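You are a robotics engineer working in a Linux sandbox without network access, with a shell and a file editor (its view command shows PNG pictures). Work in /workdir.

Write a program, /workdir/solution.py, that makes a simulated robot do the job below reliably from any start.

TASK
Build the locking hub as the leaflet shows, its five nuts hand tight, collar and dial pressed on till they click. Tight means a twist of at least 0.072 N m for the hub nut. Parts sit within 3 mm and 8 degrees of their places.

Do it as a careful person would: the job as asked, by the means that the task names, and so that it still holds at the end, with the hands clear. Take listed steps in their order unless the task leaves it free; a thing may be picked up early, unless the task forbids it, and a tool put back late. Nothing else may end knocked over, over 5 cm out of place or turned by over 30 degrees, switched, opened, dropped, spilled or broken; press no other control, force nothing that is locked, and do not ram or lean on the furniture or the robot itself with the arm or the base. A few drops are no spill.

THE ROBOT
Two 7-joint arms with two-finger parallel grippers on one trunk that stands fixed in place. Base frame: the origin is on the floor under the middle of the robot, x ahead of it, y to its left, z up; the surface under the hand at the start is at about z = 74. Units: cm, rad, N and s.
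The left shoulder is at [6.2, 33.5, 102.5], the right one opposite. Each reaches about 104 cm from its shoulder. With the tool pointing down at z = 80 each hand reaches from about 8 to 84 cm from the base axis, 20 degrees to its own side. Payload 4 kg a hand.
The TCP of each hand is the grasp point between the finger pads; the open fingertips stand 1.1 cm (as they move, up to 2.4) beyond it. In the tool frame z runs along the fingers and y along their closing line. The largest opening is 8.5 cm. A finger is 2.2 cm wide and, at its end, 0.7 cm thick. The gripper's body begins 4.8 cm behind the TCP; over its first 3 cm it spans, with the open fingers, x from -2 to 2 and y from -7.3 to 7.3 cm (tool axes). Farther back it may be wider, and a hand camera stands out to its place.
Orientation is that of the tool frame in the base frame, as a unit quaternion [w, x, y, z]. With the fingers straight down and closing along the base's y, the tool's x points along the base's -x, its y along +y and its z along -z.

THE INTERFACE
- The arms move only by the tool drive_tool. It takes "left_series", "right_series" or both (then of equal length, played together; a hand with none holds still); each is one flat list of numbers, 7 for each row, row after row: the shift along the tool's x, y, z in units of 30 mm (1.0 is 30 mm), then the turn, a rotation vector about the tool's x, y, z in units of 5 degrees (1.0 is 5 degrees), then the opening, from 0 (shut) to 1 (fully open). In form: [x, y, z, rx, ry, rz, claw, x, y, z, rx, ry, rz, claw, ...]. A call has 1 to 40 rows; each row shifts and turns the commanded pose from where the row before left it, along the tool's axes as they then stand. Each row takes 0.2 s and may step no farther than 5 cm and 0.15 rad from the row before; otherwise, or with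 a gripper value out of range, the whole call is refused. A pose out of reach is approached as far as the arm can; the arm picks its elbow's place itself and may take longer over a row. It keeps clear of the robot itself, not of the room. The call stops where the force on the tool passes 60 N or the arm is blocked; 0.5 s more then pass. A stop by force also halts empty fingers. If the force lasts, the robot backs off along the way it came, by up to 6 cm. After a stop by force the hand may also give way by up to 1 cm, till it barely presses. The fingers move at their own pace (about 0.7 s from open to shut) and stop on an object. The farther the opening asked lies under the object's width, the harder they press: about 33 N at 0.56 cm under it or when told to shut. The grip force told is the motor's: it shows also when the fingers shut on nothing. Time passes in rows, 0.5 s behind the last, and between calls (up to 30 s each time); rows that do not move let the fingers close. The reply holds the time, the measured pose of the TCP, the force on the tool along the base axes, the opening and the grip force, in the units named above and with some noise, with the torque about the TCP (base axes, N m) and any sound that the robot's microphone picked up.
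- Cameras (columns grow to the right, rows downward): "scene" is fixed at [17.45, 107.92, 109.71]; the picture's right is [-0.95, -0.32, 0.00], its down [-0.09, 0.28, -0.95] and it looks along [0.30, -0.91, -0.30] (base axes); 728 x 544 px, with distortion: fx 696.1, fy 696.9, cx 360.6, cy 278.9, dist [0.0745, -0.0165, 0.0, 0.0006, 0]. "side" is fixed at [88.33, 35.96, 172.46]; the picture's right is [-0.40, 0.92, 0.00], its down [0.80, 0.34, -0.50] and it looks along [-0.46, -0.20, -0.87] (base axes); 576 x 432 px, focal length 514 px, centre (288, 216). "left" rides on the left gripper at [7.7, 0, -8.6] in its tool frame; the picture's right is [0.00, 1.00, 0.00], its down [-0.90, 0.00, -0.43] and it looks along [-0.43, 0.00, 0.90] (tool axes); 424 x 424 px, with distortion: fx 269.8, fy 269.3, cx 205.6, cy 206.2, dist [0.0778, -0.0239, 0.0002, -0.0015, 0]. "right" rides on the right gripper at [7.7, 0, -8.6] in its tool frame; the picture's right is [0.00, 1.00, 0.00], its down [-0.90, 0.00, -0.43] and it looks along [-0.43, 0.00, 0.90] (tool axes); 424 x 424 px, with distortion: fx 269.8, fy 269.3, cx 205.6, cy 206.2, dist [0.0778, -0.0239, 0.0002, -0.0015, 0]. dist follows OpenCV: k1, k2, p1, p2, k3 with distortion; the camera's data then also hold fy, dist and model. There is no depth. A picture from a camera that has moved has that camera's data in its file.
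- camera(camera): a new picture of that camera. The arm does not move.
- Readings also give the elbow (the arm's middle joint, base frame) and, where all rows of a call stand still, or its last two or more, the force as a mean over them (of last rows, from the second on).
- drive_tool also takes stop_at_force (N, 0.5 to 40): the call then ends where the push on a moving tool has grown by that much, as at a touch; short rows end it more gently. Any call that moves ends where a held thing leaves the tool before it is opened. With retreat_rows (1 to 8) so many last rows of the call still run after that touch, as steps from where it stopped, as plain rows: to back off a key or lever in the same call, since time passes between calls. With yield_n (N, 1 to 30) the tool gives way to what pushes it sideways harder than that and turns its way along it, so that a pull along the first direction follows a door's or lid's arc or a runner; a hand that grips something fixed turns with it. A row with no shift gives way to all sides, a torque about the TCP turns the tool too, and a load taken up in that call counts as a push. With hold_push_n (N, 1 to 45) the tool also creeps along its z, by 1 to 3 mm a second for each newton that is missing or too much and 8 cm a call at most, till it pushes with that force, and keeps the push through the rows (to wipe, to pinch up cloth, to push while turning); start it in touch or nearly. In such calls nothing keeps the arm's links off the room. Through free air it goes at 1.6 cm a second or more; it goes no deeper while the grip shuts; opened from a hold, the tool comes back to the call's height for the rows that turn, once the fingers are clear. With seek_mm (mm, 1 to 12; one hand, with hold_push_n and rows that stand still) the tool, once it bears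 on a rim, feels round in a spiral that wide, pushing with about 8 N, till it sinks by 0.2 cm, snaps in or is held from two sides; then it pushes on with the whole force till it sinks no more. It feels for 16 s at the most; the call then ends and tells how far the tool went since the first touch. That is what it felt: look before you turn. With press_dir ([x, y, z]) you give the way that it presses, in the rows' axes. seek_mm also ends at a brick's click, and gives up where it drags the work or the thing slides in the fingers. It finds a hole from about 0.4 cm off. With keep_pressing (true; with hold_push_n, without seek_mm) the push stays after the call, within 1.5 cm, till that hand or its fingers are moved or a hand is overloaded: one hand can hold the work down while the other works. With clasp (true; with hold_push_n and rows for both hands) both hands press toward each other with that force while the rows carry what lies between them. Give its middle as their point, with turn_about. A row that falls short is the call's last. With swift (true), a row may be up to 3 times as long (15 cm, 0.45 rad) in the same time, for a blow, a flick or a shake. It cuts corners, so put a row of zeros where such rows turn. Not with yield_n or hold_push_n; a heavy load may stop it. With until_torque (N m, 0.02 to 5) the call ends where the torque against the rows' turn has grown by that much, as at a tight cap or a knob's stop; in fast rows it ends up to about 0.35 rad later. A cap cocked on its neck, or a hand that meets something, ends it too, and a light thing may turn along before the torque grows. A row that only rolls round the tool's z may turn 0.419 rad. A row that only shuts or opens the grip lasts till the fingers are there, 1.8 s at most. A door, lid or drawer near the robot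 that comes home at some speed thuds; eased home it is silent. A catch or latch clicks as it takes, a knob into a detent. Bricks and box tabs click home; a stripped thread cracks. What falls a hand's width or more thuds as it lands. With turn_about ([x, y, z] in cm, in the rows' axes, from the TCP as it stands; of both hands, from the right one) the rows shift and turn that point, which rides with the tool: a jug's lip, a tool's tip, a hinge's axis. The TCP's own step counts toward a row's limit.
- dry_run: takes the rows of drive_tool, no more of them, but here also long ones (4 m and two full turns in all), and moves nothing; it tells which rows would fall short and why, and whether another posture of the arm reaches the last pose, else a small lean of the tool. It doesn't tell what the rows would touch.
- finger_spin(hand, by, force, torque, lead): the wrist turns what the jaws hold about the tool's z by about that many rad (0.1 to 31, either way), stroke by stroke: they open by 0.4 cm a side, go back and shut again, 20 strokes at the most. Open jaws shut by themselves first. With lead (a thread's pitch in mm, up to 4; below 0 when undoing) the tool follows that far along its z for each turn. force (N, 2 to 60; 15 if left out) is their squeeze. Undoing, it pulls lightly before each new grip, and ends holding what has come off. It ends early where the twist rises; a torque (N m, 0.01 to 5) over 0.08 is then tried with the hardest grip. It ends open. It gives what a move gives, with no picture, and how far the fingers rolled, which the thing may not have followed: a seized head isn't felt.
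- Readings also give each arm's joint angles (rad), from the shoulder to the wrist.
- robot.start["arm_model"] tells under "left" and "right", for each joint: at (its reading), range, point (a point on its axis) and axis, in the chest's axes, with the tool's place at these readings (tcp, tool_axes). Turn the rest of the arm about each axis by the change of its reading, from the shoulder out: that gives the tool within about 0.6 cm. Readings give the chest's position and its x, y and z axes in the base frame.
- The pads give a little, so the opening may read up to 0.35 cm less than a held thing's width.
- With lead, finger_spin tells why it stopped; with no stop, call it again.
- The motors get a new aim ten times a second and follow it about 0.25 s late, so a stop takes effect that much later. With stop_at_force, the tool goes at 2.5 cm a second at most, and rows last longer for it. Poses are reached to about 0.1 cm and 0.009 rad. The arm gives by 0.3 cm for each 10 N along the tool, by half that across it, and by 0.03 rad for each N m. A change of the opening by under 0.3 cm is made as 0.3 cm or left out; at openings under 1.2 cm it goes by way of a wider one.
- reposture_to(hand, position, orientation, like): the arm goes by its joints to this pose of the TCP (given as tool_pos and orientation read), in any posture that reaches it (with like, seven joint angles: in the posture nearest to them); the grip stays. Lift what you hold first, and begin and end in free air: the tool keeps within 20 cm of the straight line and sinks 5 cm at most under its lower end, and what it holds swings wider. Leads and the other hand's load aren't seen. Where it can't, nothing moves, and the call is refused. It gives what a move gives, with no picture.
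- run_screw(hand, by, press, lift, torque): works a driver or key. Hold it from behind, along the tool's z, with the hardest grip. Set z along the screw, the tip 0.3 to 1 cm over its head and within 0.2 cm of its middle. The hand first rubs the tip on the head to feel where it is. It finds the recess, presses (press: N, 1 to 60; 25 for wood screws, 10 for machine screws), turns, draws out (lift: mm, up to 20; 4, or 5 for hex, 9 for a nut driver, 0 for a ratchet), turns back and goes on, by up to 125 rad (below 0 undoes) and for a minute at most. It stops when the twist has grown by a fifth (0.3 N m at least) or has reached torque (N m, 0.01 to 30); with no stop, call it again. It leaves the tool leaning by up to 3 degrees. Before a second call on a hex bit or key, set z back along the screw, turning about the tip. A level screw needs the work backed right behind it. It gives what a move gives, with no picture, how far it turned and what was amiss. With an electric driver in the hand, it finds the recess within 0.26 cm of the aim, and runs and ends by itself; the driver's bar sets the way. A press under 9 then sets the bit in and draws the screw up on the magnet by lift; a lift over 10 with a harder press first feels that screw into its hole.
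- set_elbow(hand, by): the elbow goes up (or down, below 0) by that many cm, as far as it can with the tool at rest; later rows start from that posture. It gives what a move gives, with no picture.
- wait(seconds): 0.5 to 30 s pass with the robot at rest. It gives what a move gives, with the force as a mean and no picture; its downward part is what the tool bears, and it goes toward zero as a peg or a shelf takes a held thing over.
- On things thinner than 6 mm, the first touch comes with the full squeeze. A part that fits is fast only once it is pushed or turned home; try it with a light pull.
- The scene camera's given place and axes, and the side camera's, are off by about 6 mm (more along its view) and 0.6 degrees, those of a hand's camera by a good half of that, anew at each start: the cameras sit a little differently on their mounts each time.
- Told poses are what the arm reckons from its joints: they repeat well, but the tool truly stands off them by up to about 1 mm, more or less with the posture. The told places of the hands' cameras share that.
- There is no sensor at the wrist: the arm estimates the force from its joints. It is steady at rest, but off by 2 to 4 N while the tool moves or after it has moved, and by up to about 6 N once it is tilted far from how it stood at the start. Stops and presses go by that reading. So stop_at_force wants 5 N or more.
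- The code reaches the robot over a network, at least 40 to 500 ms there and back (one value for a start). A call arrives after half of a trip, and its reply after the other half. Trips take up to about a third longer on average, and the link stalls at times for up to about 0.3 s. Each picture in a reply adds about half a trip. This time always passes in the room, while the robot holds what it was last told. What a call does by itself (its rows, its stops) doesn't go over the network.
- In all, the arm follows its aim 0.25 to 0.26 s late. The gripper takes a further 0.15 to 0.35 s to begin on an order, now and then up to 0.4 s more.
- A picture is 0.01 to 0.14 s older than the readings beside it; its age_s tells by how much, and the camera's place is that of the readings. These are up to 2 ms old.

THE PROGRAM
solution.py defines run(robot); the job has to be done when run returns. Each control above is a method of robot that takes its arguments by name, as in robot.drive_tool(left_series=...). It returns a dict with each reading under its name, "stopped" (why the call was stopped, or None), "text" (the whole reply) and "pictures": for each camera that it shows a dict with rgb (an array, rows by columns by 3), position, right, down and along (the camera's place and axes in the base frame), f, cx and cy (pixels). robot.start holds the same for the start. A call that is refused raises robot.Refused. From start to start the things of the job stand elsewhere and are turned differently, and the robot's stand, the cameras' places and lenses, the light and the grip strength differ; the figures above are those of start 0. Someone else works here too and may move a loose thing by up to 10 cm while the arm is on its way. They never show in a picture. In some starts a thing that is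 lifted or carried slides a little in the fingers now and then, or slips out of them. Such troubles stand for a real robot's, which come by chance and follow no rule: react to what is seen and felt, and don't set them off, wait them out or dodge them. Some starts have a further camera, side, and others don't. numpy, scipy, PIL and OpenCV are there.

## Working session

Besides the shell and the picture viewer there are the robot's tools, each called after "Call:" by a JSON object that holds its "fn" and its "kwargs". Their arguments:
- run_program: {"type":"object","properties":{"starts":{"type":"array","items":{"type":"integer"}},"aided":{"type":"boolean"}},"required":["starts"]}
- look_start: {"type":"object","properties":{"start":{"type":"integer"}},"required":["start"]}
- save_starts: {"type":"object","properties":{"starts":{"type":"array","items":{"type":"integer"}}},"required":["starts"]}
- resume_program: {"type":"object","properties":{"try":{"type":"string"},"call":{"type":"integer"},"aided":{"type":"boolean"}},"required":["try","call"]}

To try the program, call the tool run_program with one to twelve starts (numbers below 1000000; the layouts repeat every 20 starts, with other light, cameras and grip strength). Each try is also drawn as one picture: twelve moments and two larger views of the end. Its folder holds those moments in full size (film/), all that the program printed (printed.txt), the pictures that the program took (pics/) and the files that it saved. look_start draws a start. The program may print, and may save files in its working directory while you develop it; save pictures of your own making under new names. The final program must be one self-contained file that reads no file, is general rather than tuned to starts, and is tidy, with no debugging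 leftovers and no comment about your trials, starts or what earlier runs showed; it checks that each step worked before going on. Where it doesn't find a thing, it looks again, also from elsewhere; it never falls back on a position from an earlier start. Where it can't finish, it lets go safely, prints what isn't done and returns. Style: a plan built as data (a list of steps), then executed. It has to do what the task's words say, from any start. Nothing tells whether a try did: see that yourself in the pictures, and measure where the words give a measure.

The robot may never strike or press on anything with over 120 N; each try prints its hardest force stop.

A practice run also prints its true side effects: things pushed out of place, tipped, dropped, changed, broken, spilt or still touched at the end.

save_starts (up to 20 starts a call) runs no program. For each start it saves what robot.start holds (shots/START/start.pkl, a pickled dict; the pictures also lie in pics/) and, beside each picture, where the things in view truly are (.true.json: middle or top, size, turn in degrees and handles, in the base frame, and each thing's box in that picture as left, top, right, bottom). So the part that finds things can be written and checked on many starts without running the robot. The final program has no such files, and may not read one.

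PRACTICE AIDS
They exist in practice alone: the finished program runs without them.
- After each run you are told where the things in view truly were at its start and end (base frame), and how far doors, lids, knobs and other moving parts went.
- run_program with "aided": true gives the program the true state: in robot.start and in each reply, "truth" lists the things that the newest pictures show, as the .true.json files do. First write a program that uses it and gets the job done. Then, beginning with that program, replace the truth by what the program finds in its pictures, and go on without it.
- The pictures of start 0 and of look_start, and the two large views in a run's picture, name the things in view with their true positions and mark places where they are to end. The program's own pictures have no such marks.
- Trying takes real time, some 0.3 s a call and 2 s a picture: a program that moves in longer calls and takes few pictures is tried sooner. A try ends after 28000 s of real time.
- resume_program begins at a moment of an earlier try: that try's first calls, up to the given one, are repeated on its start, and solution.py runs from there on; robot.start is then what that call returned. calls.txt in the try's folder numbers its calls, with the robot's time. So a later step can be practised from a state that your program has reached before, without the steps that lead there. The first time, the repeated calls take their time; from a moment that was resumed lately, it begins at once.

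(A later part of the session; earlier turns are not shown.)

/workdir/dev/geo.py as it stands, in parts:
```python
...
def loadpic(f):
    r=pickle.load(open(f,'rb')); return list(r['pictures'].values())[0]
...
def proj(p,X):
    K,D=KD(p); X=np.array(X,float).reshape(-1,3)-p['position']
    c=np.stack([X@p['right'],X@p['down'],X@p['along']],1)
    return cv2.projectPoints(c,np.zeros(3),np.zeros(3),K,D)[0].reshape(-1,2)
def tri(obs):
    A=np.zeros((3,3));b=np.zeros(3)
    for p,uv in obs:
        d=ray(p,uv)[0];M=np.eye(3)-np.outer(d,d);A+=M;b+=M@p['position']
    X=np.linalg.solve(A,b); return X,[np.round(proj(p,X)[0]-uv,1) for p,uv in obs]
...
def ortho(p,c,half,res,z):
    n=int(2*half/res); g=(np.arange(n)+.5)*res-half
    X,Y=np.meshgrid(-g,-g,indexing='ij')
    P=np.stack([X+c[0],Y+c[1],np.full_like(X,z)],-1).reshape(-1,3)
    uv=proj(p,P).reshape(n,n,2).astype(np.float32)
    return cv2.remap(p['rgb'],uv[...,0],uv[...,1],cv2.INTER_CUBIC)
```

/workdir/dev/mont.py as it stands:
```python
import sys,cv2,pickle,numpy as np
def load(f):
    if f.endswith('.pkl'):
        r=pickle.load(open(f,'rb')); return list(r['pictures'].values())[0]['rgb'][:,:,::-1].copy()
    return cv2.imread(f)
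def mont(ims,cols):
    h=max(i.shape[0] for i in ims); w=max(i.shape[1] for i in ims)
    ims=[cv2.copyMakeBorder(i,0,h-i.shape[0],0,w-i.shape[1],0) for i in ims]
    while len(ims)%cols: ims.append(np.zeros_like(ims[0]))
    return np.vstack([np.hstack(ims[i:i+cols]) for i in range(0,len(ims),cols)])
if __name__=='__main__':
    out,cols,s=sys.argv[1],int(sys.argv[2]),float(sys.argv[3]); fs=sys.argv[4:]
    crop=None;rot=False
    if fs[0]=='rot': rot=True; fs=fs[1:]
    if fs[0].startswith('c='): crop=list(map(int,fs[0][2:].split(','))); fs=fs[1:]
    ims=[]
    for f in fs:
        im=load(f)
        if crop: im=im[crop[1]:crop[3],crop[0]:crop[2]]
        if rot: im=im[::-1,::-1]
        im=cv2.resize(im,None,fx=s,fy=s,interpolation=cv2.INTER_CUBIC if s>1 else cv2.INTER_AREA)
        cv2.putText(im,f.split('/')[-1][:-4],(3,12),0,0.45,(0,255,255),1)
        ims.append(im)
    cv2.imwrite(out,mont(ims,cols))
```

Call:
{"fn": "run_program", "kwargs": {"starts": [21,22,23,24,25,26,27,28,29,31,34,39], "aided": true}}

```text
start 21: the program ran to its end; ended at 20 s after 12 calls; force stops 0; side effects: none; picture: runs/005_start21/film.png
truly, at the start (base frame, cm): thrust washer middle [57.8, -17.0, 77.2], turned -94.0 degrees; drive gear middle [27.5, 23.0, 75.2], turned -72.0 degrees; clutch ring middle [38.8, 28.3, 74.7], turned 21.0 degrees; hub body middle [55.9, 25.9, 75.7], turned 109.0 degrees; hub cover middle [42.8, 50.3, 74.6], turned 135.0 degrees; stud spacer middle [52.5, -7.2, 77.2], turned -94.0 degrees; stud spacer middle [52.1, -12.2, 77.2], turned -94.0 degrees; stud spacer middle [51.8, -17.2, 77.2], turned -94.0 degrees; stud spacer middle [58.7, -6.5, 77.2], turned -94.0 degrees; stud spacer middle [58.4, -10.8, 77.2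], turned -94.0 degrees; retaining collar middle [33.5, 38.3, 74.4], turned 12.0 degrees; hub nut middle [57.6, 5.3, 74.6], turned -32.0 degrees; hub nut middle [49.1, 1.3, 74.6], turned -38.0 degrees; hub nut middle [37.6, -6.0, 74.6], turned 163.0 degrees; hub nut middle [30.4, 5.7, 74.6], turned 41.0 degrees; hub nut middle [44.3, -2.6, 74.6], turned 28.0 degrees
truly, at the end (base frame, cm): thrust washer middle [57.8, -17.0, 77.2], turned -94.0 degrees; drive gear middle [27.5, 23.0, 75.2], turned -72.0 degrees; clutch ring middle [38.8, 28.3, 74.7], turned 21.0 degrees; hub body middle [55.9, 25.9, 75.7], turned 109.0 degrees; hub cover middle [42.8, 50.3, 74.6], turned 135.0 degrees; stud spacer middle [52.5, -7.2, 77.2], turned -94.0 degrees; stud spacer middle [52.1, -12.2, 77.2], turned -94.0 degrees; stud spacer middle [51.8, -17.2, 77.2], turned -94.0 degrees; stud spacer middle [58.7, -6.5, 77.2], turned -94.0 degrees; stud spacer middle [58.4, -10.8, 77.2], turned -94.0 degrees; retaining collar middle [33.5, 38.3, 74.4], turned 12.0 degrees; hub nut middle [57.6, 5.3, 74.6], turned -32.0 degrees; hub nut middle [49.1, 1.3, 74.6], turned -38.0 degrees; hub nut middle [37.6, -6.0, 74.6], turned 163.0 degrees; hub nut middle [30.4, 5.7, 74.6], turned 41.0 degrees; hub nut middle [44.3, -2.6, 74.6], turned 28.0 degrees

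start 22: the program ran to its end; ended at 16 s after 12 calls; force stops 0; side effects: none; picture: runs/005_start22/film.png
truly, at the start (base frame, cm): thrust washer middle [54.4, -15.8, 77.2], turned -105.0 degrees; drive gear middle [27.9, 34.5, 75.2], turned -53.0 degrees; clutch ring middle [50.6, 32.0, 74.7], turned 109.0 degrees; hub body middle [27.9, 17.9, 75.7], turned 71.0 degrees; hub cover middle [47.3, 45.2, 74.6], turned 154.0 degrees; stud spacer middle [51.1, -5.2, 77.2], turned -105.0 degrees; stud spacer middle [49.8, -10.0, 77.2], turned -105.0 degrees; stud spacer middle [48.5, -14.8, 77.2], turned -105.0 degrees; stud spacer middle [57.4, -5.7, 77.2], turned -105.0 degrees; stud spacer middle [56.2, -9.9, 77.2], turned -105.0 degrees; retaining collar middle [35.3, 43.8, 74.4], turned -32.0 degrees; hub nut middle [31.3, -10.0, 74.6], turned -153.0 degrees; hub nut middle [43.6, -30.7, 74.6], turned 170.0 degrees; hub nut middle [24.9, 7.3, 74.6], turned 102.0 degrees; hub nut middle [27.6, -11.4, 74.6], turned 149.0 degrees; hub nut middle [46.0, -25.7, 74.6], turned 147.0 degrees
truly, at the end (base frame, cm): thrust washer middle [54.4, -15.8, 77.2], turned -105.0 degrees; drive gear middle [27.9, 34.5, 75.2], turned -53.0 degrees; clutch ring middle [50.6, 32.0, 74.7], turned 109.0 degrees; hub body middle [27.9, 17.9, 75.7], turned 71.0 degrees; hub cover middle [47.3, 45.2, 74.6], turned 154.0 degrees; stud spacer middle [51.1, -5.2, 77.2], turned -105.0 degrees; stud spacer middle [49.8, -10.0, 77.2], turned -105.0 degrees; stud spacer middle [48.5, -14.8, 77.2], turned -105.0 degrees; stud spacer middle [57.4, -5.7, 77.2], turned -105.0 degrees; stud spacer middle [56.2, -9.9, 77.2], turned -105.0 degrees; retaining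 collar middle [35.3, 43.8, 74.4], turned -32.0 degrees; hub nut middle [31.3, -10.0, 74.6], turned -153.0 degrees; hub nut middle [43.6, -30.7, 74.6], turned 170.0 degrees; hub nut middle [24.9, 7.3, 74.6], turned 102.0 degrees; hub nut middle [27.6, -11.4, 74.6], turned 149.0 degrees; hub nut middle [46.0, -25.7, 74.6], turned 147.0 degrees

start 23: the program ran to its end; ended at 16 s after 12 calls; force stops 0; side effects: none; picture: runs/005_start23/film.png
truly, at the start (base frame, cm): thrust washer middle [55.2, -33.1, 77.2], turned -104.0 degrees; drive gear middle [38.8, -19.0, 75.2], turned 94.0 degrees; clutch ring middle [29.1, -4.8, 74.7], turned 96.0 degrees; hub body middle [53.0, 11.4, 75.7], turned -72.0 degrees; hub cover middle [51.1, 30.9, 74.6], turned -163.0 degrees; stud spacer middle [51.7, -22.5, 77.2], turned -104.0 degrees; stud spacer middle [50.5, -27.3, 77.2], turned -104.0 degrees; stud spacer middle [49.2, -32.1, 77.2], turned -104.0 degrees; stud spacer middle [58.0, -22.8, 77.2], turned -104.0 degrees; stud spacer middle [56.9, -27.1, 77.2], turned -104.0 degrees; retaining collar middle [34.5, 27.2, 74.4], turned -68.0 degrees; hub nut middle [34.3, 8.6, 74.6], turned 111.0 degrees; hub nut middle [29.0, 14.7, 74.6], turned 119.0 degrees; hub nut middle [32.2, -27.1, 74.6], turned 178.0 degrees; hub nut middle [41.0, 9.7, 74.6], turned 174.0 degrees; hub nut middle [56.9, -2.0, 74.6], turned -134.0 degrees
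truly, at the end (base frame, cm): thrust washer middle [55.2, -33.1, 77.2], turned -104.0 degrees; drive gear middle [38.8, -19.0, 75.2], turned 94.0 degrees; clutch ring middle [29.1, -4.8, 74.7], turned 96.0 degrees; hub body middle [53.0, 11.4, 75.7], turned -72.0 degrees; hub cover middle [51.1, 30.9, 74.6], turned -163.0 degrees; stud spacer middle [51.7, -22.5, 77.2], turned -104.0 degrees; stud spacer middle [50.5, -27.3, 77.2], turned -104.0 degrees; stud spacer middle [49.2, -32.1, 77.2], turned -104.0 degrees; stud spacer middle [58.0, -22.8, 77.2], turned -104.0 degrees; stud spacer middle [56.9, -27.1, 77.2], turned -104.0 degrees; retaining collar middle [34.5, 27.2, 74.4], turned -68.0 degrees; hub nut middle [34.3, 8.6, 74.6], turned 111.0 degrees; hub nut middle [29.0, 14.7, 74.6], turned 119.0 degrees; hub nut middle [32.2, -27.1, 74.6], turned 178.0 degrees; hub nut middle [41.0, 9.7, 74.6], turned 174.0 degrees; hub nut middle [56.9, -2.0, 74.6], turned -134.0 degrees

start 24: the program ran to its end; ended at 19 s after 12 calls; force stops 0; side effects: none; picture: runs/005_start24/film.png
truly, at the start (base frame, cm): thrust washer middle [65.9, -16.0, 77.2], turned -87.0 degrees; drive gear middle [43.0, 26.2, 75.2], turned -121.0 degrees; clutch ring middle [46.7, 38.4, 74.7], turned -30.0 degrees; hub body middle [60.2, 30.3, 75.7], turned -80.0 degrees; hub cover middle [65.3, 50.0, 74.6], turned 48.0 degrees; stud spacer middle [59.5, -6.9, 77.2], turned -87.0 degrees; stud spacer middle [59.7, -11.9, 77.2], turned -87.0 degrees; stud spacer middle [59.9, -16.9, 77.2], turned -87.0 degrees; stud spacer middle [65.6, -5.4, 77.2], turned -87.0 degrees; stud spacer middle [65.8, -9.8, 77.2], turned -87.0 degrees; retaining collar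 middle [41.6, 13.6, 74.4], turned -153.0 degrees; hub nut middle [58.8, 21.5, 74.6], turned -22.0 degrees; hub nut middle [52.8, -27.7, 74.6], turned -70.0 degrees; hub nut middle [64.9, 1.2, 74.6], turned 47.0 degrees; hub nut middle [68.3, 4.7, 74.6], turned 87.0 degrees; hub nut middle [61.0, -23.5, 74.6], turned -76.0 degrees
truly, at the end (base frame, cm): thrust washer middle [65.9, -16.0, 77.2], turned -87.0 degrees; drive gear middle [43.0, 26.2, 75.2], turned -121.0 degrees; clutch ring middle [46.7, 38.4, 74.7], turned -30.0 degrees; hub body middle [60.2, 30.3, 75.7], turned -80.0 degrees; hub cover middle [65.3, 50.0, 74.6], turned 48.0 degrees; stud spacer middle [59.5, -6.9, 77.2], turned -87.0 degrees; stud spacer middle [59.7, -11.9, 77.2], turned -87.0 degrees; stud spacer middle [59.9, -16.9, 77.2], turned -87.0 degrees; stud spacer middle [65.6, -5.4, 77.2], turned -87.0 degrees; stud spacer middle [65.8, -9.8, 77.2], turned -87.0 degrees; retaining collar middle [41.6, 13.6, 74.4], turned -153.0 degrees; hub nut middle [58.8, 21.5, 74.6], turned -22.0 degrees; hub nut middle [52.8, -27.7, 74.6], turned -70.0 degrees; hub nut middle [64.9, 1.2, 74.6], turned 47.0 degrees; hub nut middle [68.3, 4.7, 74.6], turned 87.0 degrees; hub nut middle [61.0, -23.5, 74.6], turned -76.0 degrees

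start 25: the program ran to its end; ended at 18 s after 12 calls; force stops 0; side effects: none; picture: runs/005_start25/film.png
truly, at the start (base frame, cm): thrust washer middle [53.9, -21.3, 77.2], turned -96.0 degrees; drive gear middle [60.0, 4.4, 75.2], turned -116.0 degrees; clutch ring middle [38.9, 50.3, 74.7], turned 155.0 degrees; hub body middle [47.5, 23.8, 75.7], turned -68.0 degrees; hub cover middle [54.4, 44.2, 74.6], turned -108.0 degrees; stud spacer middle [49.0, -11.3, 77.2], turned -96.0 degrees; stud spacer middle [48.4, -16.2, 77.2], turned -96.0 degrees; stud spacer middle [47.9, -21.2, 77.2], turned -96.0 degrees; stud spacer middle [55.3, -10.7, 77.2], turned -96.0 degrees; stud spacer middle [54.8, -15.1, 77.2], turned -96.0 degrees; retaining collar middle [63.1, 29.1, 74.4], turned 9.0 degrees; hub nut middle [31.7, 3.8, 74.6], turned 127.0 degrees; hub nut middle [31.7, -1.8, 74.6], turned -82.0 degrees; hub nut middle [74.8, -22.9, 74.6], turned 173.0 degrees; hub nut middle [62.7, -19.1, 74.6], turned 23.0 degrees; hub nut middle [43.9, -4.6, 74.6], turned 109.0 degrees
truly, at the end (base frame, cm): thrust washer middle [53.9, -21.3, 77.2], turned -96.0 degrees; drive gear middle [60.0, 4.4, 75.2], turned -116.0 degrees; clutch ring middle [38.9, 50.3, 74.7], turned 155.0 degrees; hub body middle [47.5, 23.8, 75.7], turned -68.0 degrees; hub cover middle [54.4, 44.2, 74.6], turned -108.0 degrees; stud spacer middle [49.0, -11.3, 77.2], turned -96.0 degrees; stud spacer middle [48.4, -16.2, 77.2], turned -96.0 degrees; stud spacer middle [47.9, -21.2, 77.2], turned -96.0 degrees; stud spacer middle [55.3, -10.7, 77.2], turned -96.0 degrees; stud spacer middle [54.8, -15.1, 77.2], turned -96.0 degrees; retaining collar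 middle [63.1, 29.1, 74.4], turned 9.0 degrees; hub nut middle [31.7, 3.8, 74.6], turned 127.0 degrees; hub nut middle [31.7, -1.8, 74.6], turned -82.0 degrees; hub nut middle [74.8, -22.9, 74.6], turned 173.0 degrees; hub nut middle [62.7, -19.1, 74.6], turned 23.0 degrees; hub nut middle [43.9, -4.6, 74.6], turned 109.0 degrees

start 26: the program ran to its end; ended at 18 s after 12 calls; force stops 0; side effects: none; picture: runs/005_start26/film.png
truly, at the start (base frame, cm): thrust washer middle [57.2, -28.0, 77.2], turned -90.0 degrees; drive gear middle [32.0, 36.6, 75.2], turned -79.0 degrees; clutch ring middle [36.5, 25.0, 74.7], turned 109.0 degrees; hub body middle [51.2, 16.7, 75.7], turned 54.0 degrees; hub cover middle [58.1, 33.0, 74.6], turned 175.0 degrees; stud spacer middle [51.2, -18.6, 77.2], turned -90.0 degrees; stud spacer middle [51.2, -23.6, 77.2], turned -90.0 degrees; stud spacer middle [51.2, -28.6, 77.2], turned -90.0 degrees; stud spacer middle [57.4, -17.4, 77.2], turned -90.0 degrees; stud spacer middle [57.4, -21.8, 77.2], turned -90.0 degrees; retaining collar middle [43.9, 34.3, 74.4], turned 0.0 degrees; hub nut middle [57.5, 0.0, 74.6], turned -37.0 degrees; hub nut middle [34.2, -2.0, 74.6], turned -90.0 degrees; hub nut middle [62.5, -5.7, 74.6], turned -92.0 degrees; hub nut middle [27.2, 11.3, 74.6], turned -68.0 degrees; hub nut middle [28.3, 3.7, 74.6], turned -54.0 degrees
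truly, at the end (base frame, cm): thrust washer middle [57.2, -28.0, 77.2], turned -90.0 degrees; drive gear middle [32.0, 36.6, 75.2], turned -79.0 degrees; clutch ring middle [36.5, 25.0, 74.7], turned 109.0 degrees; hub body middle [51.2, 16.7, 75.7], turned 54.0 degrees; hub cover middle [58.1, 33.0, 74.6], turned 175.0 degrees; stud spacer middle [51.2, -18.6, 77.2], turned -90.0 degrees; stud spacer middle [51.2, -23.6, 77.2], turned -90.0 degrees; stud spacer middle [51.2, -28.6, 77.2], turned -90.0 degrees; stud spacer middle [57.4, -17.4, 77.2], turned -90.0 degrees; stud spacer middle [57.4, -21.8, 77.2], turned -90.0 degrees; retaining collar middle [43.9, 34.3, 74.4], turned 0.0 degrees; hub nut middle [57.5, 0.0, 74.6], turned -37.0 degrees; hub nut middle [34.2, -2.0, 74.6], turned -90.0 degrees; hub nut middle [62.5, -5.7, 74.6], turned -92.0 degrees; hub nut middle [27.2, 11.3, 74.6], turned -68.0 degrees; hub nut middle [28.3, 3.7, 74.6], turned -54.0 degrees

start 27: the program ran to its end; ended at 14 s after 12 calls; force stops 0; side effects: none; picture: runs/005_start27/film.png
truly, at the start (base frame, cm): thrust washer middle [65.6, -27.0, 77.2], turned -72.0 degrees; drive gear middle [37.1, -8.0, 75.2], turned 176.0 degrees; clutch ring middle [36.4, 33.8, 74.7], turned 27.0 degrees; hub body middle [58.5, 41.9, 75.7], turned -79.0 degrees; hub cover middle [35.1, 14.4, 74.6], turned -177.0 degrees; stud spacer middle [56.9, -20.0, 77.2], turned -72.0 degrees; stud spacer middle [58.5, -24.8, 77.2], turned -72.0 degrees; stud spacer middle [60.1, -29.5, 77.2], turned -72.0 degrees; stud spacer middle [62.4, -16.9, 77.2], turned -72.0 degrees; stud spacer middle [63.8, -21.1, 77.2], turned -72.0 degrees; retaining collar middle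 [46.9, 19.5, 74.4], turned 76.0 degrees; hub nut middle [63.1, -8.5, 74.6], turned 138.0 degrees; hub nut middle [57.6, -10.1, 74.6], turned 138.0 degrees; hub nut middle [38.5, -22.7, 74.6], turned 55.0 degrees; hub nut middle [36.6, -31.0, 74.6], turned 4.0 degrees; hub nut middle [42.2, -42.0, 74.6], turned 178.0 degrees
truly, at the end (base frame, cm): thrust washer middle [65.6, -27.0, 77.2], turned -72.0 degrees; drive gear middle [37.1, -8.0, 75.2], turned 176.0 degrees; clutch ring middle [36.4, 33.8, 74.7], turned 27.0 degrees; hub body middle [58.5, 41.9, 75.7], turned -79.0 degrees; hub cover middle [35.1, 14.4, 74.6], turned -177.0 degrees; stud spacer middle [56.9, -20.0, 77.2], turned -72.0 degrees; stud spacer middle [58.5, -24.8, 77.2], turned -72.0 degrees; stud spacer middle [60.1, -29.5, 77.2], turned -72.0 degrees; stud spacer middle [62.4, -16.9, 77.2], turned -72.0 degrees; stud spacer middle [63.8, -21.1, 77.2], turned -72.0 degrees; retaining collar middle [46.9, 19.5, 74.4], turned 76.0 degrees; hub nut middle [63.1, -8.5, 74.6], turned 138.0 degrees; hub nut middle [57.6, -10.1, 74.6], turned 138.0 degrees; hub nut middle [38.5, -22.7, 74.6], turned 55.0 degrees; hub nut middle [36.6, -31.0, 74.6], turned 4.0 degrees; hub nut middle [42.2, -42.0, 74.6], turned 178.0 degrees

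start 28: the program ran to its end; ended at 13 s after 12 calls; force stops 0; side effects: none; picture: runs/005_start28/film.png
truly, at the start (base frame, cm): thrust washer middle [49.8, -21.2, 77.2], turned -107.0 degrees; drive gear middle [31.5, 21.4, 75.2], turned 85.0 degrees; clutch ring middle [35.4, 4.9, 74.7], turned -75.0 degrees; hub body middle [51.4, 26.6, 75.7], turned -71.0 degrees; hub cover middle [53.3, 51.4, 74.6], turned 164.0 degrees; stud spacer middle [46.8, -10.4, 77.2], turned -107.0 degrees; stud spacer middle [45.4, -15.2, 77.2], turned -107.0 degrees; stud spacer middle [43.9, -20.0, 77.2], turned -107.0 degrees; stud spacer middle [53.1, -11.1, 77.2], turned -107.0 degrees; stud spacer middle [51.8, -15.3, 77.2], turned -107.0 degrees; retaining collar middle [35.3, 54.2, 74.4], turned -159.0 degrees; hub nut middle [27.9, 7.1, 74.6], turned -128.0 degrees; hub nut middle [65.8, 2.1, 74.6], turned 49.0 degrees; hub nut middle [27.8, -17.1, 74.6], turned -163.0 degrees; hub nut middle [27.8, -5.9, 74.6], turned -68.0 degrees; hub nut middle [36.8, -2.0, 74.6], turned -81.0 degrees
truly, at the end (base frame, cm): thrust washer middle [49.8, -21.2, 77.2], turned -107.0 degrees; drive gear middle [31.5, 21.4, 75.2], turned 85.0 degrees; clutch ring middle [35.4, 4.9, 74.7], turned -75.0 degrees; hub body middle [51.4, 26.6, 75.7], turned -71.0 degrees; hub cover middle [53.3, 51.4, 74.6], turned 164.0 degrees; stud spacer middle [46.8, -10.4, 77.2], turned -107.0 degrees; stud spacer middle [45.4, -15.2, 77.2], turned -107.0 degrees; stud spacer middle [43.9, -20.0, 77.2], turned -107.0 degrees; stud spacer middle [53.1, -11.1, 77.2], turned -107.0 degrees; stud spacer middle [51.8, -15.3, 77.2], turned -107.0 degrees; retaining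 collar middle [35.3, 54.2, 74.4], turned -159.0 degrees; hub nut middle [27.9, 7.1, 74.6], turned -128.0 degrees; hub nut middle [65.8, 2.1, 74.6], turned 49.0 degrees; hub nut middle [27.8, -17.1, 74.6], turned -163.0 degrees; hub nut middle [27.8, -5.9, 74.6], turned -68.0 degrees; hub nut middle [36.8, -2.0, 74.6], turned -81.0 degrees

start 29: the program ran to its end; ended at 18 s after 12 calls; force stops 0; side effects: none; picture: runs/005_start29/film.png
truly, at the start (base frame, cm): thrust washer middle [55.8, -23.1, 77.2], turned -68.0 degrees; drive gear middle [55.8, 9.7, 75.2], turned 99.0 degrees; clutch ring middle [51.5, 20.5, 74.7], turned 157.0 degrees; hub body middle [44.0, 32.7, 75.7], turned 93.0 degrees; hub cover middle [29.2, 20.3, 74.6], turned -14.0 degrees; stud spacer middle [46.7, -16.6, 77.2], turned -68.0 degrees; stud spacer middle [48.6, -21.2, 77.2], turned -68.0 degrees; stud spacer middle [50.4, -25.8, 77.2], turned -68.0 degrees; stud spacer middle [52.0, -13.1, 77.2], turned -68.0 degrees; stud spacer middle [53.6, -17.2, 77.2], turned -68.0 degrees; retaining collar middle [22.5, 8.9, 74.4], turned 26.0 degrees; hub nut middle [29.1, -8.3, 74.6], turned 62.0 degrees; hub nut middle [36.2, -28.2, 74.6], turned 158.0 degrees; hub nut middle [35.0, -35.7, 74.6], turned -120.0 degrees; hub nut middle [26.8, -0.4, 74.6], turned 127.0 degrees; hub nut middle [51.3, -34.2, 74.6], turned -28.0 degrees
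truly, at the end (base frame, cm): thrust washer middle [55.8, -23.1, 77.2], turned -68.0 degrees; drive gear middle [55.8, 9.7, 75.2], turned 99.0 degrees; clutch ring middle [51.5, 20.5, 74.7], turned 157.0 degrees; hub body middle [44.0, 32.7, 75.7], turned 93.0 degrees; hub cover middle [29.2, 20.3, 74.6], turned -14.0 degrees; stud spacer middle [46.7, -16.6, 77.2], turned -68.0 degrees; stud spacer middle [48.6, -21.2, 77.2], turned -68.0 degrees; stud spacer middle [50.4, -25.8, 77.2], turned -68.0 degrees; stud spacer middle [52.0, -13.1, 77.2], turned -68.0 degrees; stud spacer middle [53.6, -17.2, 77.2], turned -68.0 degrees; retaining collar middle [22.5, 8.9, 74.4], turned 26.0 degrees; hub nut middle [29.1, -8.3, 74.6], turned 62.0 degrees; hub nut middle [36.2, -28.2, 74.6], turned 158.0 degrees; hub nut middle [35.0, -35.7, 74.6], turned -120.0 degrees; hub nut middle [26.8, -0.4, 74.6], turned 127.0 degrees; hub nut middle [51.3, -34.2, 74.6], turned -28.0 degrees

start 31: the program ran to its end; ended at 15 s after 12 calls; force stops 0; side effects: none; picture: runs/005_start31/film.png
truly, at the start (base frame, cm): thrust washer middle [47.2, -25.8, 77.2], turned -78.0 degrees; drive gear middle [31.9, 36.7, 75.2], turned 18.0 degrees; clutch ring middle [33.0, 21.0, 74.7], turned 66.0 degrees; hub body middle [45.3, 21.0, 75.7], turned -91.0 degrees; hub cover middle [48.0, 42.9, 74.6], turned -147.0 degrees; stud spacer middle [39.4, -17.8, 77.2], turned -78.0 degrees; stud spacer middle [40.4, -22.7, 77.2], turned -78.0 degrees; stud spacer middle [41.5, -27.6, 77.2], turned -78.0 degrees; stud spacer middle [45.2, -15.4, 77.2], turned -78.0 degrees; stud spacer middle [46.1, -19.7, 77.2], turned -78.0 degrees; retaining collar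 middle [28.5, 44.6, 74.4], turned -31.0 degrees; hub nut middle [27.5, 6.7, 74.6], turned -57.0 degrees; hub nut middle [25.2, -0.9, 74.6], turned -175.0 degrees; hub nut middle [29.7, -17.7, 74.6], turned 17.0 degrees; hub nut middle [30.5, -36.0, 74.6], turned -147.0 degrees; hub nut middle [23.2, 9.8, 74.6], turned -100.0 degrees
truly, at the end (base frame, cm): thrust washer middle [47.2, -25.8, 77.2], turned -78.0 degrees; drive gear middle [31.9, 36.7, 75.2], turned 18.0 degrees; clutch ring middle [33.0, 21.0, 74.7], turned 66.0 degrees; hub body middle [45.3, 21.0, 75.7], turned -91.0 degrees; hub cover middle [48.0, 42.9, 74.6], turned -147.0 degrees; stud spacer middle [39.4, -17.8, 77.2], turned -78.0 degrees; stud spacer middle [40.4, -22.7, 77.2], turned -78.0 degrees; stud spacer middle [41.5, -27.6, 77.2], turned -78.0 degrees; stud spacer middle [45.2, -15.4, 77.2], turned -78.0 degrees; stud spacer middle [46.1, -19.7, 77.2], turned -78.0 degrees; retaining collar middle [28.5, 44.6, 74.4], turned -31.0 degrees; hub nut middle [27.5, 6.7, 74.6], turned -57.0 degrees; hub nut middle [25.2, -0.9, 74.6], turned -175.0 degrees; hub nut middle [29.7, -17.7, 74.6], turned 17.0 degrees; hub nut middle [30.5, -36.0, 74.6], turned -147.0 degrees; hub nut middle [23.2, 9.8, 74.6], turned -100.0 degrees

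start 34: the program ran to its end; ended at 13 s after 12 calls; force stops 0; side effects: none; picture: runs/005_start34/film.png
truly, at the start (base frame, cm): thrust washer middle [52.7, -19.7, 77.2], turned -67.0 degrees; drive gear middle [30.4, 17.6, 75.2], turned 103.0 degrees; clutch ring middle [34.7, 47.3, 74.7], turned -172.0 degrees; hub body middle [45.1, 25.4, 75.7], turned 168.0 degrees; hub cover middle [60.5, 56.1, 74.6], turned -112.0 degrees; stud spacer middle [43.5, -13.4, 77.2], turned -67.0 degrees; stud spacer middle [45.4, -18.0, 77.2], turned -67.0 degrees; stud spacer middle [47.4, -22.6, 77.2], turned -67.0 degrees; stud spacer middle [48.7, -9.8, 77.2], turned -67.0 degrees; stud spacer middle [50.4, -13.9, 77.2], turned -67.0 degrees; retaining collar middle [45.6, 39.2, 74.4], turned 20.0 degrees; hub nut middle [33.4, 10.0, 74.6], turned -54.0 degrees; hub nut middle [44.6, -34.5, 74.6], turned 122.0 degrees; hub nut middle [38.2, -30.1, 74.6], turned 147.0 degrees; hub nut middle [57.2, 10.6, 74.6], turned 29.0 degrees; hub nut middle [70.0, -24.5, 74.6], turned 23.0 degrees
truly, at the end (base frame, cm): thrust washer middle [52.7, -19.7, 77.2], turned -67.0 degrees; drive gear middle [30.4, 17.6, 75.2], turned 103.0 degrees; clutch ring middle [34.7, 47.3, 74.7], turned -172.0 degrees; hub body middle [45.1, 25.4, 75.7], turned 168.0 degrees; hub cover middle [60.5, 56.1, 74.6], turned -112.0 degrees; stud spacer middle [43.5, -13.4, 77.2], turned -67.0 degrees; stud spacer middle [45.4, -18.0, 77.2], turned -67.0 degrees; stud spacer middle [47.4, -22.6, 77.2], turned -67.0 degrees; stud spacer middle [48.7, -9.8, 77.2], turned -67.0 degrees; stud spacer middle [50.4, -13.9, 77.2], turned -67.0 degrees; retaining collar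 middle [45.6, 39.2, 74.4], turned 20.0 degrees; hub nut middle [33.4, 10.0, 74.6], turned -54.0 degrees; hub nut middle [44.6, -34.5, 74.6], turned 122.0 degrees; hub nut middle [38.2, -30.1, 74.6], turned 147.0 degrees; hub nut middle [57.2, 10.6, 74.6], turned 29.0 degrees; hub nut middle [70.0, -24.5, 74.6], turned 23.0 degrees

start 39: the program ran to its end; ended at 16 s after 12 calls; force stops 0; side effects: none; picture: runs/005_start39/film.png
truly, at the start (base frame, cm): thrust washer middle [40.9, -28.2, 77.2], turned -126.0 degrees; drive gear middle [35.3, 16.1, 75.2], turned -55.0 degrees; clutch ring middle [31.1, 33.7, 74.7], turned -60.0 degrees; hub body middle [49.4, 15.1, 75.7], turned -13.0 degrees; hub cover middle [46.5, 31.7, 74.6], turned -31.0 degrees; stud spacer middle [41.5, -17.1, 77.2], turned -126.0 degrees; stud spacer middle [38.6, -21.2, 77.2], turned -126.0 degrees; stud spacer middle [35.7, -25.2, 77.2], turned -126.0 degrees; stud spacer middle [47.3, -19.7, 77.2], turned -126.0 degrees; stud spacer middle [44.7, -23.3, 77.2], turned -126.0 degrees; retaining collar middle [30.2, 24.8, 74.4], turned -9.0 degrees; hub nut middle [27.1, -14.4, 74.6], turned -32.0 degrees; hub nut middle [30.4, 6.9, 74.6], turned -89.0 degrees; hub nut middle [55.5, -6.2, 74.6], turned -144.0 degrees; hub nut middle [23.3, -32.6, 74.6], turned -36.0 degrees; hub nut middle [34.7, -44.2, 74.6], turned 107.0 degrees
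truly, at the end (base frame, cm): thrust washer middle [40.9, -28.2, 77.2], turned -126.0 degrees; drive gear middle [35.3, 16.1, 75.2], turned -55.0 degrees; clutch ring middle [31.1, 33.7, 74.7], turned -60.0 degrees; hub body middle [49.4, 15.1, 75.7], turned -13.0 degrees; hub cover middle [46.5, 31.7, 74.6], turned -31.0 degrees; stud spacer middle [41.5, -17.1, 77.2], turned -126.0 degrees; stud spacer middle [38.6, -21.2, 77.2], turned -126.0 degrees; stud spacer middle [35.7, -25.2, 77.2], turned -126.0 degrees; stud spacer middle [47.3, -19.7, 77.2], turned -126.0 degrees; stud spacer middle [44.7, -23.3, 77.2], turned -126.0 degrees; retaining collar middle [30.2, 24.8, 74.4], turned -9.0 degrees; hub nut middle [27.1, -14.4, 74.6], turned -32.0 degrees; hub nut middle [30.4, 6.9, 74.6], turned -89.0 degrees; hub nut middle [55.5, -6.2, 74.6], turned -144.0 degrees; hub nut middle [23.3, -32.6, 74.6], turned -36.0 degrees; hub nut middle [34.7, -44.2, 74.6], turned 107.0 degrees
```

```bash
cd /workdir; ls runs
```

```text
002_start0
003_start0
004_start0
005_start21
005_start22
005_start23
005_start24
005_start25
005_start26
005_start27
005_start28
005_start29
005_start31
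005_start34
005_start39
```

```bash
cd /workdir/dev; cat > ba0.py <<'E'
from geo import *
from scipy.optimize import least_squares
from scipy.spatial.transform import Rotation as Rot
D='../runs/002_start0/'
h=[loadpic(D+f'hub{i}.pkl') for i in range(4)]
def v(x,y,i): return ((x-763*(i%2))/1.8-.22,(y-763*(i//2))/1.8-.22)
P=dict(s0=[(411,446),(1240,406),(503,1106),(1090,1201)],s1=[(516,386),(1273,286),(443,987),(1207,1219)],s2=[(489,266),(1149,222),(301,1021),(1277,1124)],s3=[(348,268),(1055,321),(298,1147),(1189,1032)],s4=[(312,385),(1119,422),(411,1189),(1068,1089)],shaft=[(412,337),(1166,320),(389,1079),(1164,1116)],
 c0=[(238,124),(951,273),(240,1149),(1166,823)],c1=[(571,121),(1158,16),(231,843),(1357,1065)],c2=[(524,410),(1363,268),(569,882),(1149,1226)],c3=[(270,410),(1158,442),(497,1170),(955,1058)],
 b0=[(262,150),(979,274),(258,1135),(1164,862)],b1=[(544,148),(1158,60),(255,874),(1329,1065)],
 w0=[(408,157),(1056,186),(251,1033),(1264,987)], w1=[(539,262),(1228,154),(355,900),(1268,1138)],
 gear=[(413,485),(1317,411),(633,1040),(1017,1217)])
def corr(p,x):
    q=dict(p); M=np.stack([p['right'],p['down'],p['along']],1)
    q['position']=p['position']+M@x[:3]; M=M@Rot.from_rotvec(x[3:6]).as_matrix()
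    q['right'],q['down'],q['along']=M.T; return q
def res(x):
    hh=[corr(p,x) for p in h]; r=[]
    for n,pts in P.items():
        X,_=tri([(hh[i],v(*pts[i],i)) for i in range(4)])
        for i in range(4): r+=list(proj(hh[i],X)[0]-v(*pts[i],i))
        if n=='gear': r.append((X[2]-76.4)*10)
    return np.r_[r,x[:3]*1,x[3:]*50]
s=least_squares(res,np.zeros(6),loss='soft_l1'); x=s.x
if __name__=='__main__':
    print(x,np.std(s.fun))
    hh=[corr(p,x) for p in h]
    for n,pts in P.items(): print(n,np.round(tri([(hh[i],v(*pts[i],i)) for i in range(4)])[0],2))
    ims=[]
    for z in (74.8,76,79,79.4):
        im=ortho(hh[0],(47.6,11.4),9,0.025,z)[:,:,::-1].copy()
        for k in range(0,720,40): cv2.line(im,(k,355),(k,365),(0,0,255),1);cv2.line(im,(355,k),(365,k),(0,0,255),1)
        ims.append(im)
    cv2.imwrite('a.png',np.vstack([np.hstack(ims[:2]),np.hstack(ims[2:])]))
E
python3 ba0.py; cd ../runs/004_start0; python3 ../../dev/mont.py ../../dev/b.png 3 1.2 g85.pkl g64.pkl g52.pkl g38.pkl g17.pkl g0.pkl
```

```text
[-6.94459297e-01  1.52861926e-01 -4.53667265e-01  3.03069049e-04
  2.78417011e-03 -2.15106231e-03] 0.4350917835995598
s0 [51.93 10.97 85.34]
s1 [48.88 15.15 85.41]
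s2 [43.96 13.54 85.48]
s3 [44.02  8.41 85.36]
s4 [48.87  6.83 85.32]
shaft [47.53 11.01 83.35]
c0 [39.23  2.7  75.33]
c1 [39.2  19.3  75.29]
c2 [55.88 19.31 75.21]
c3 [55.98  2.64 74.99]
b0 [40.36  3.79 75.35]
b1 [40.36 18.13 75.4 ]
w0 [40.61 11.03 78.41]
w1 [45.36 17.55 78.84]
gear [61.01 12.07 76.39]
```

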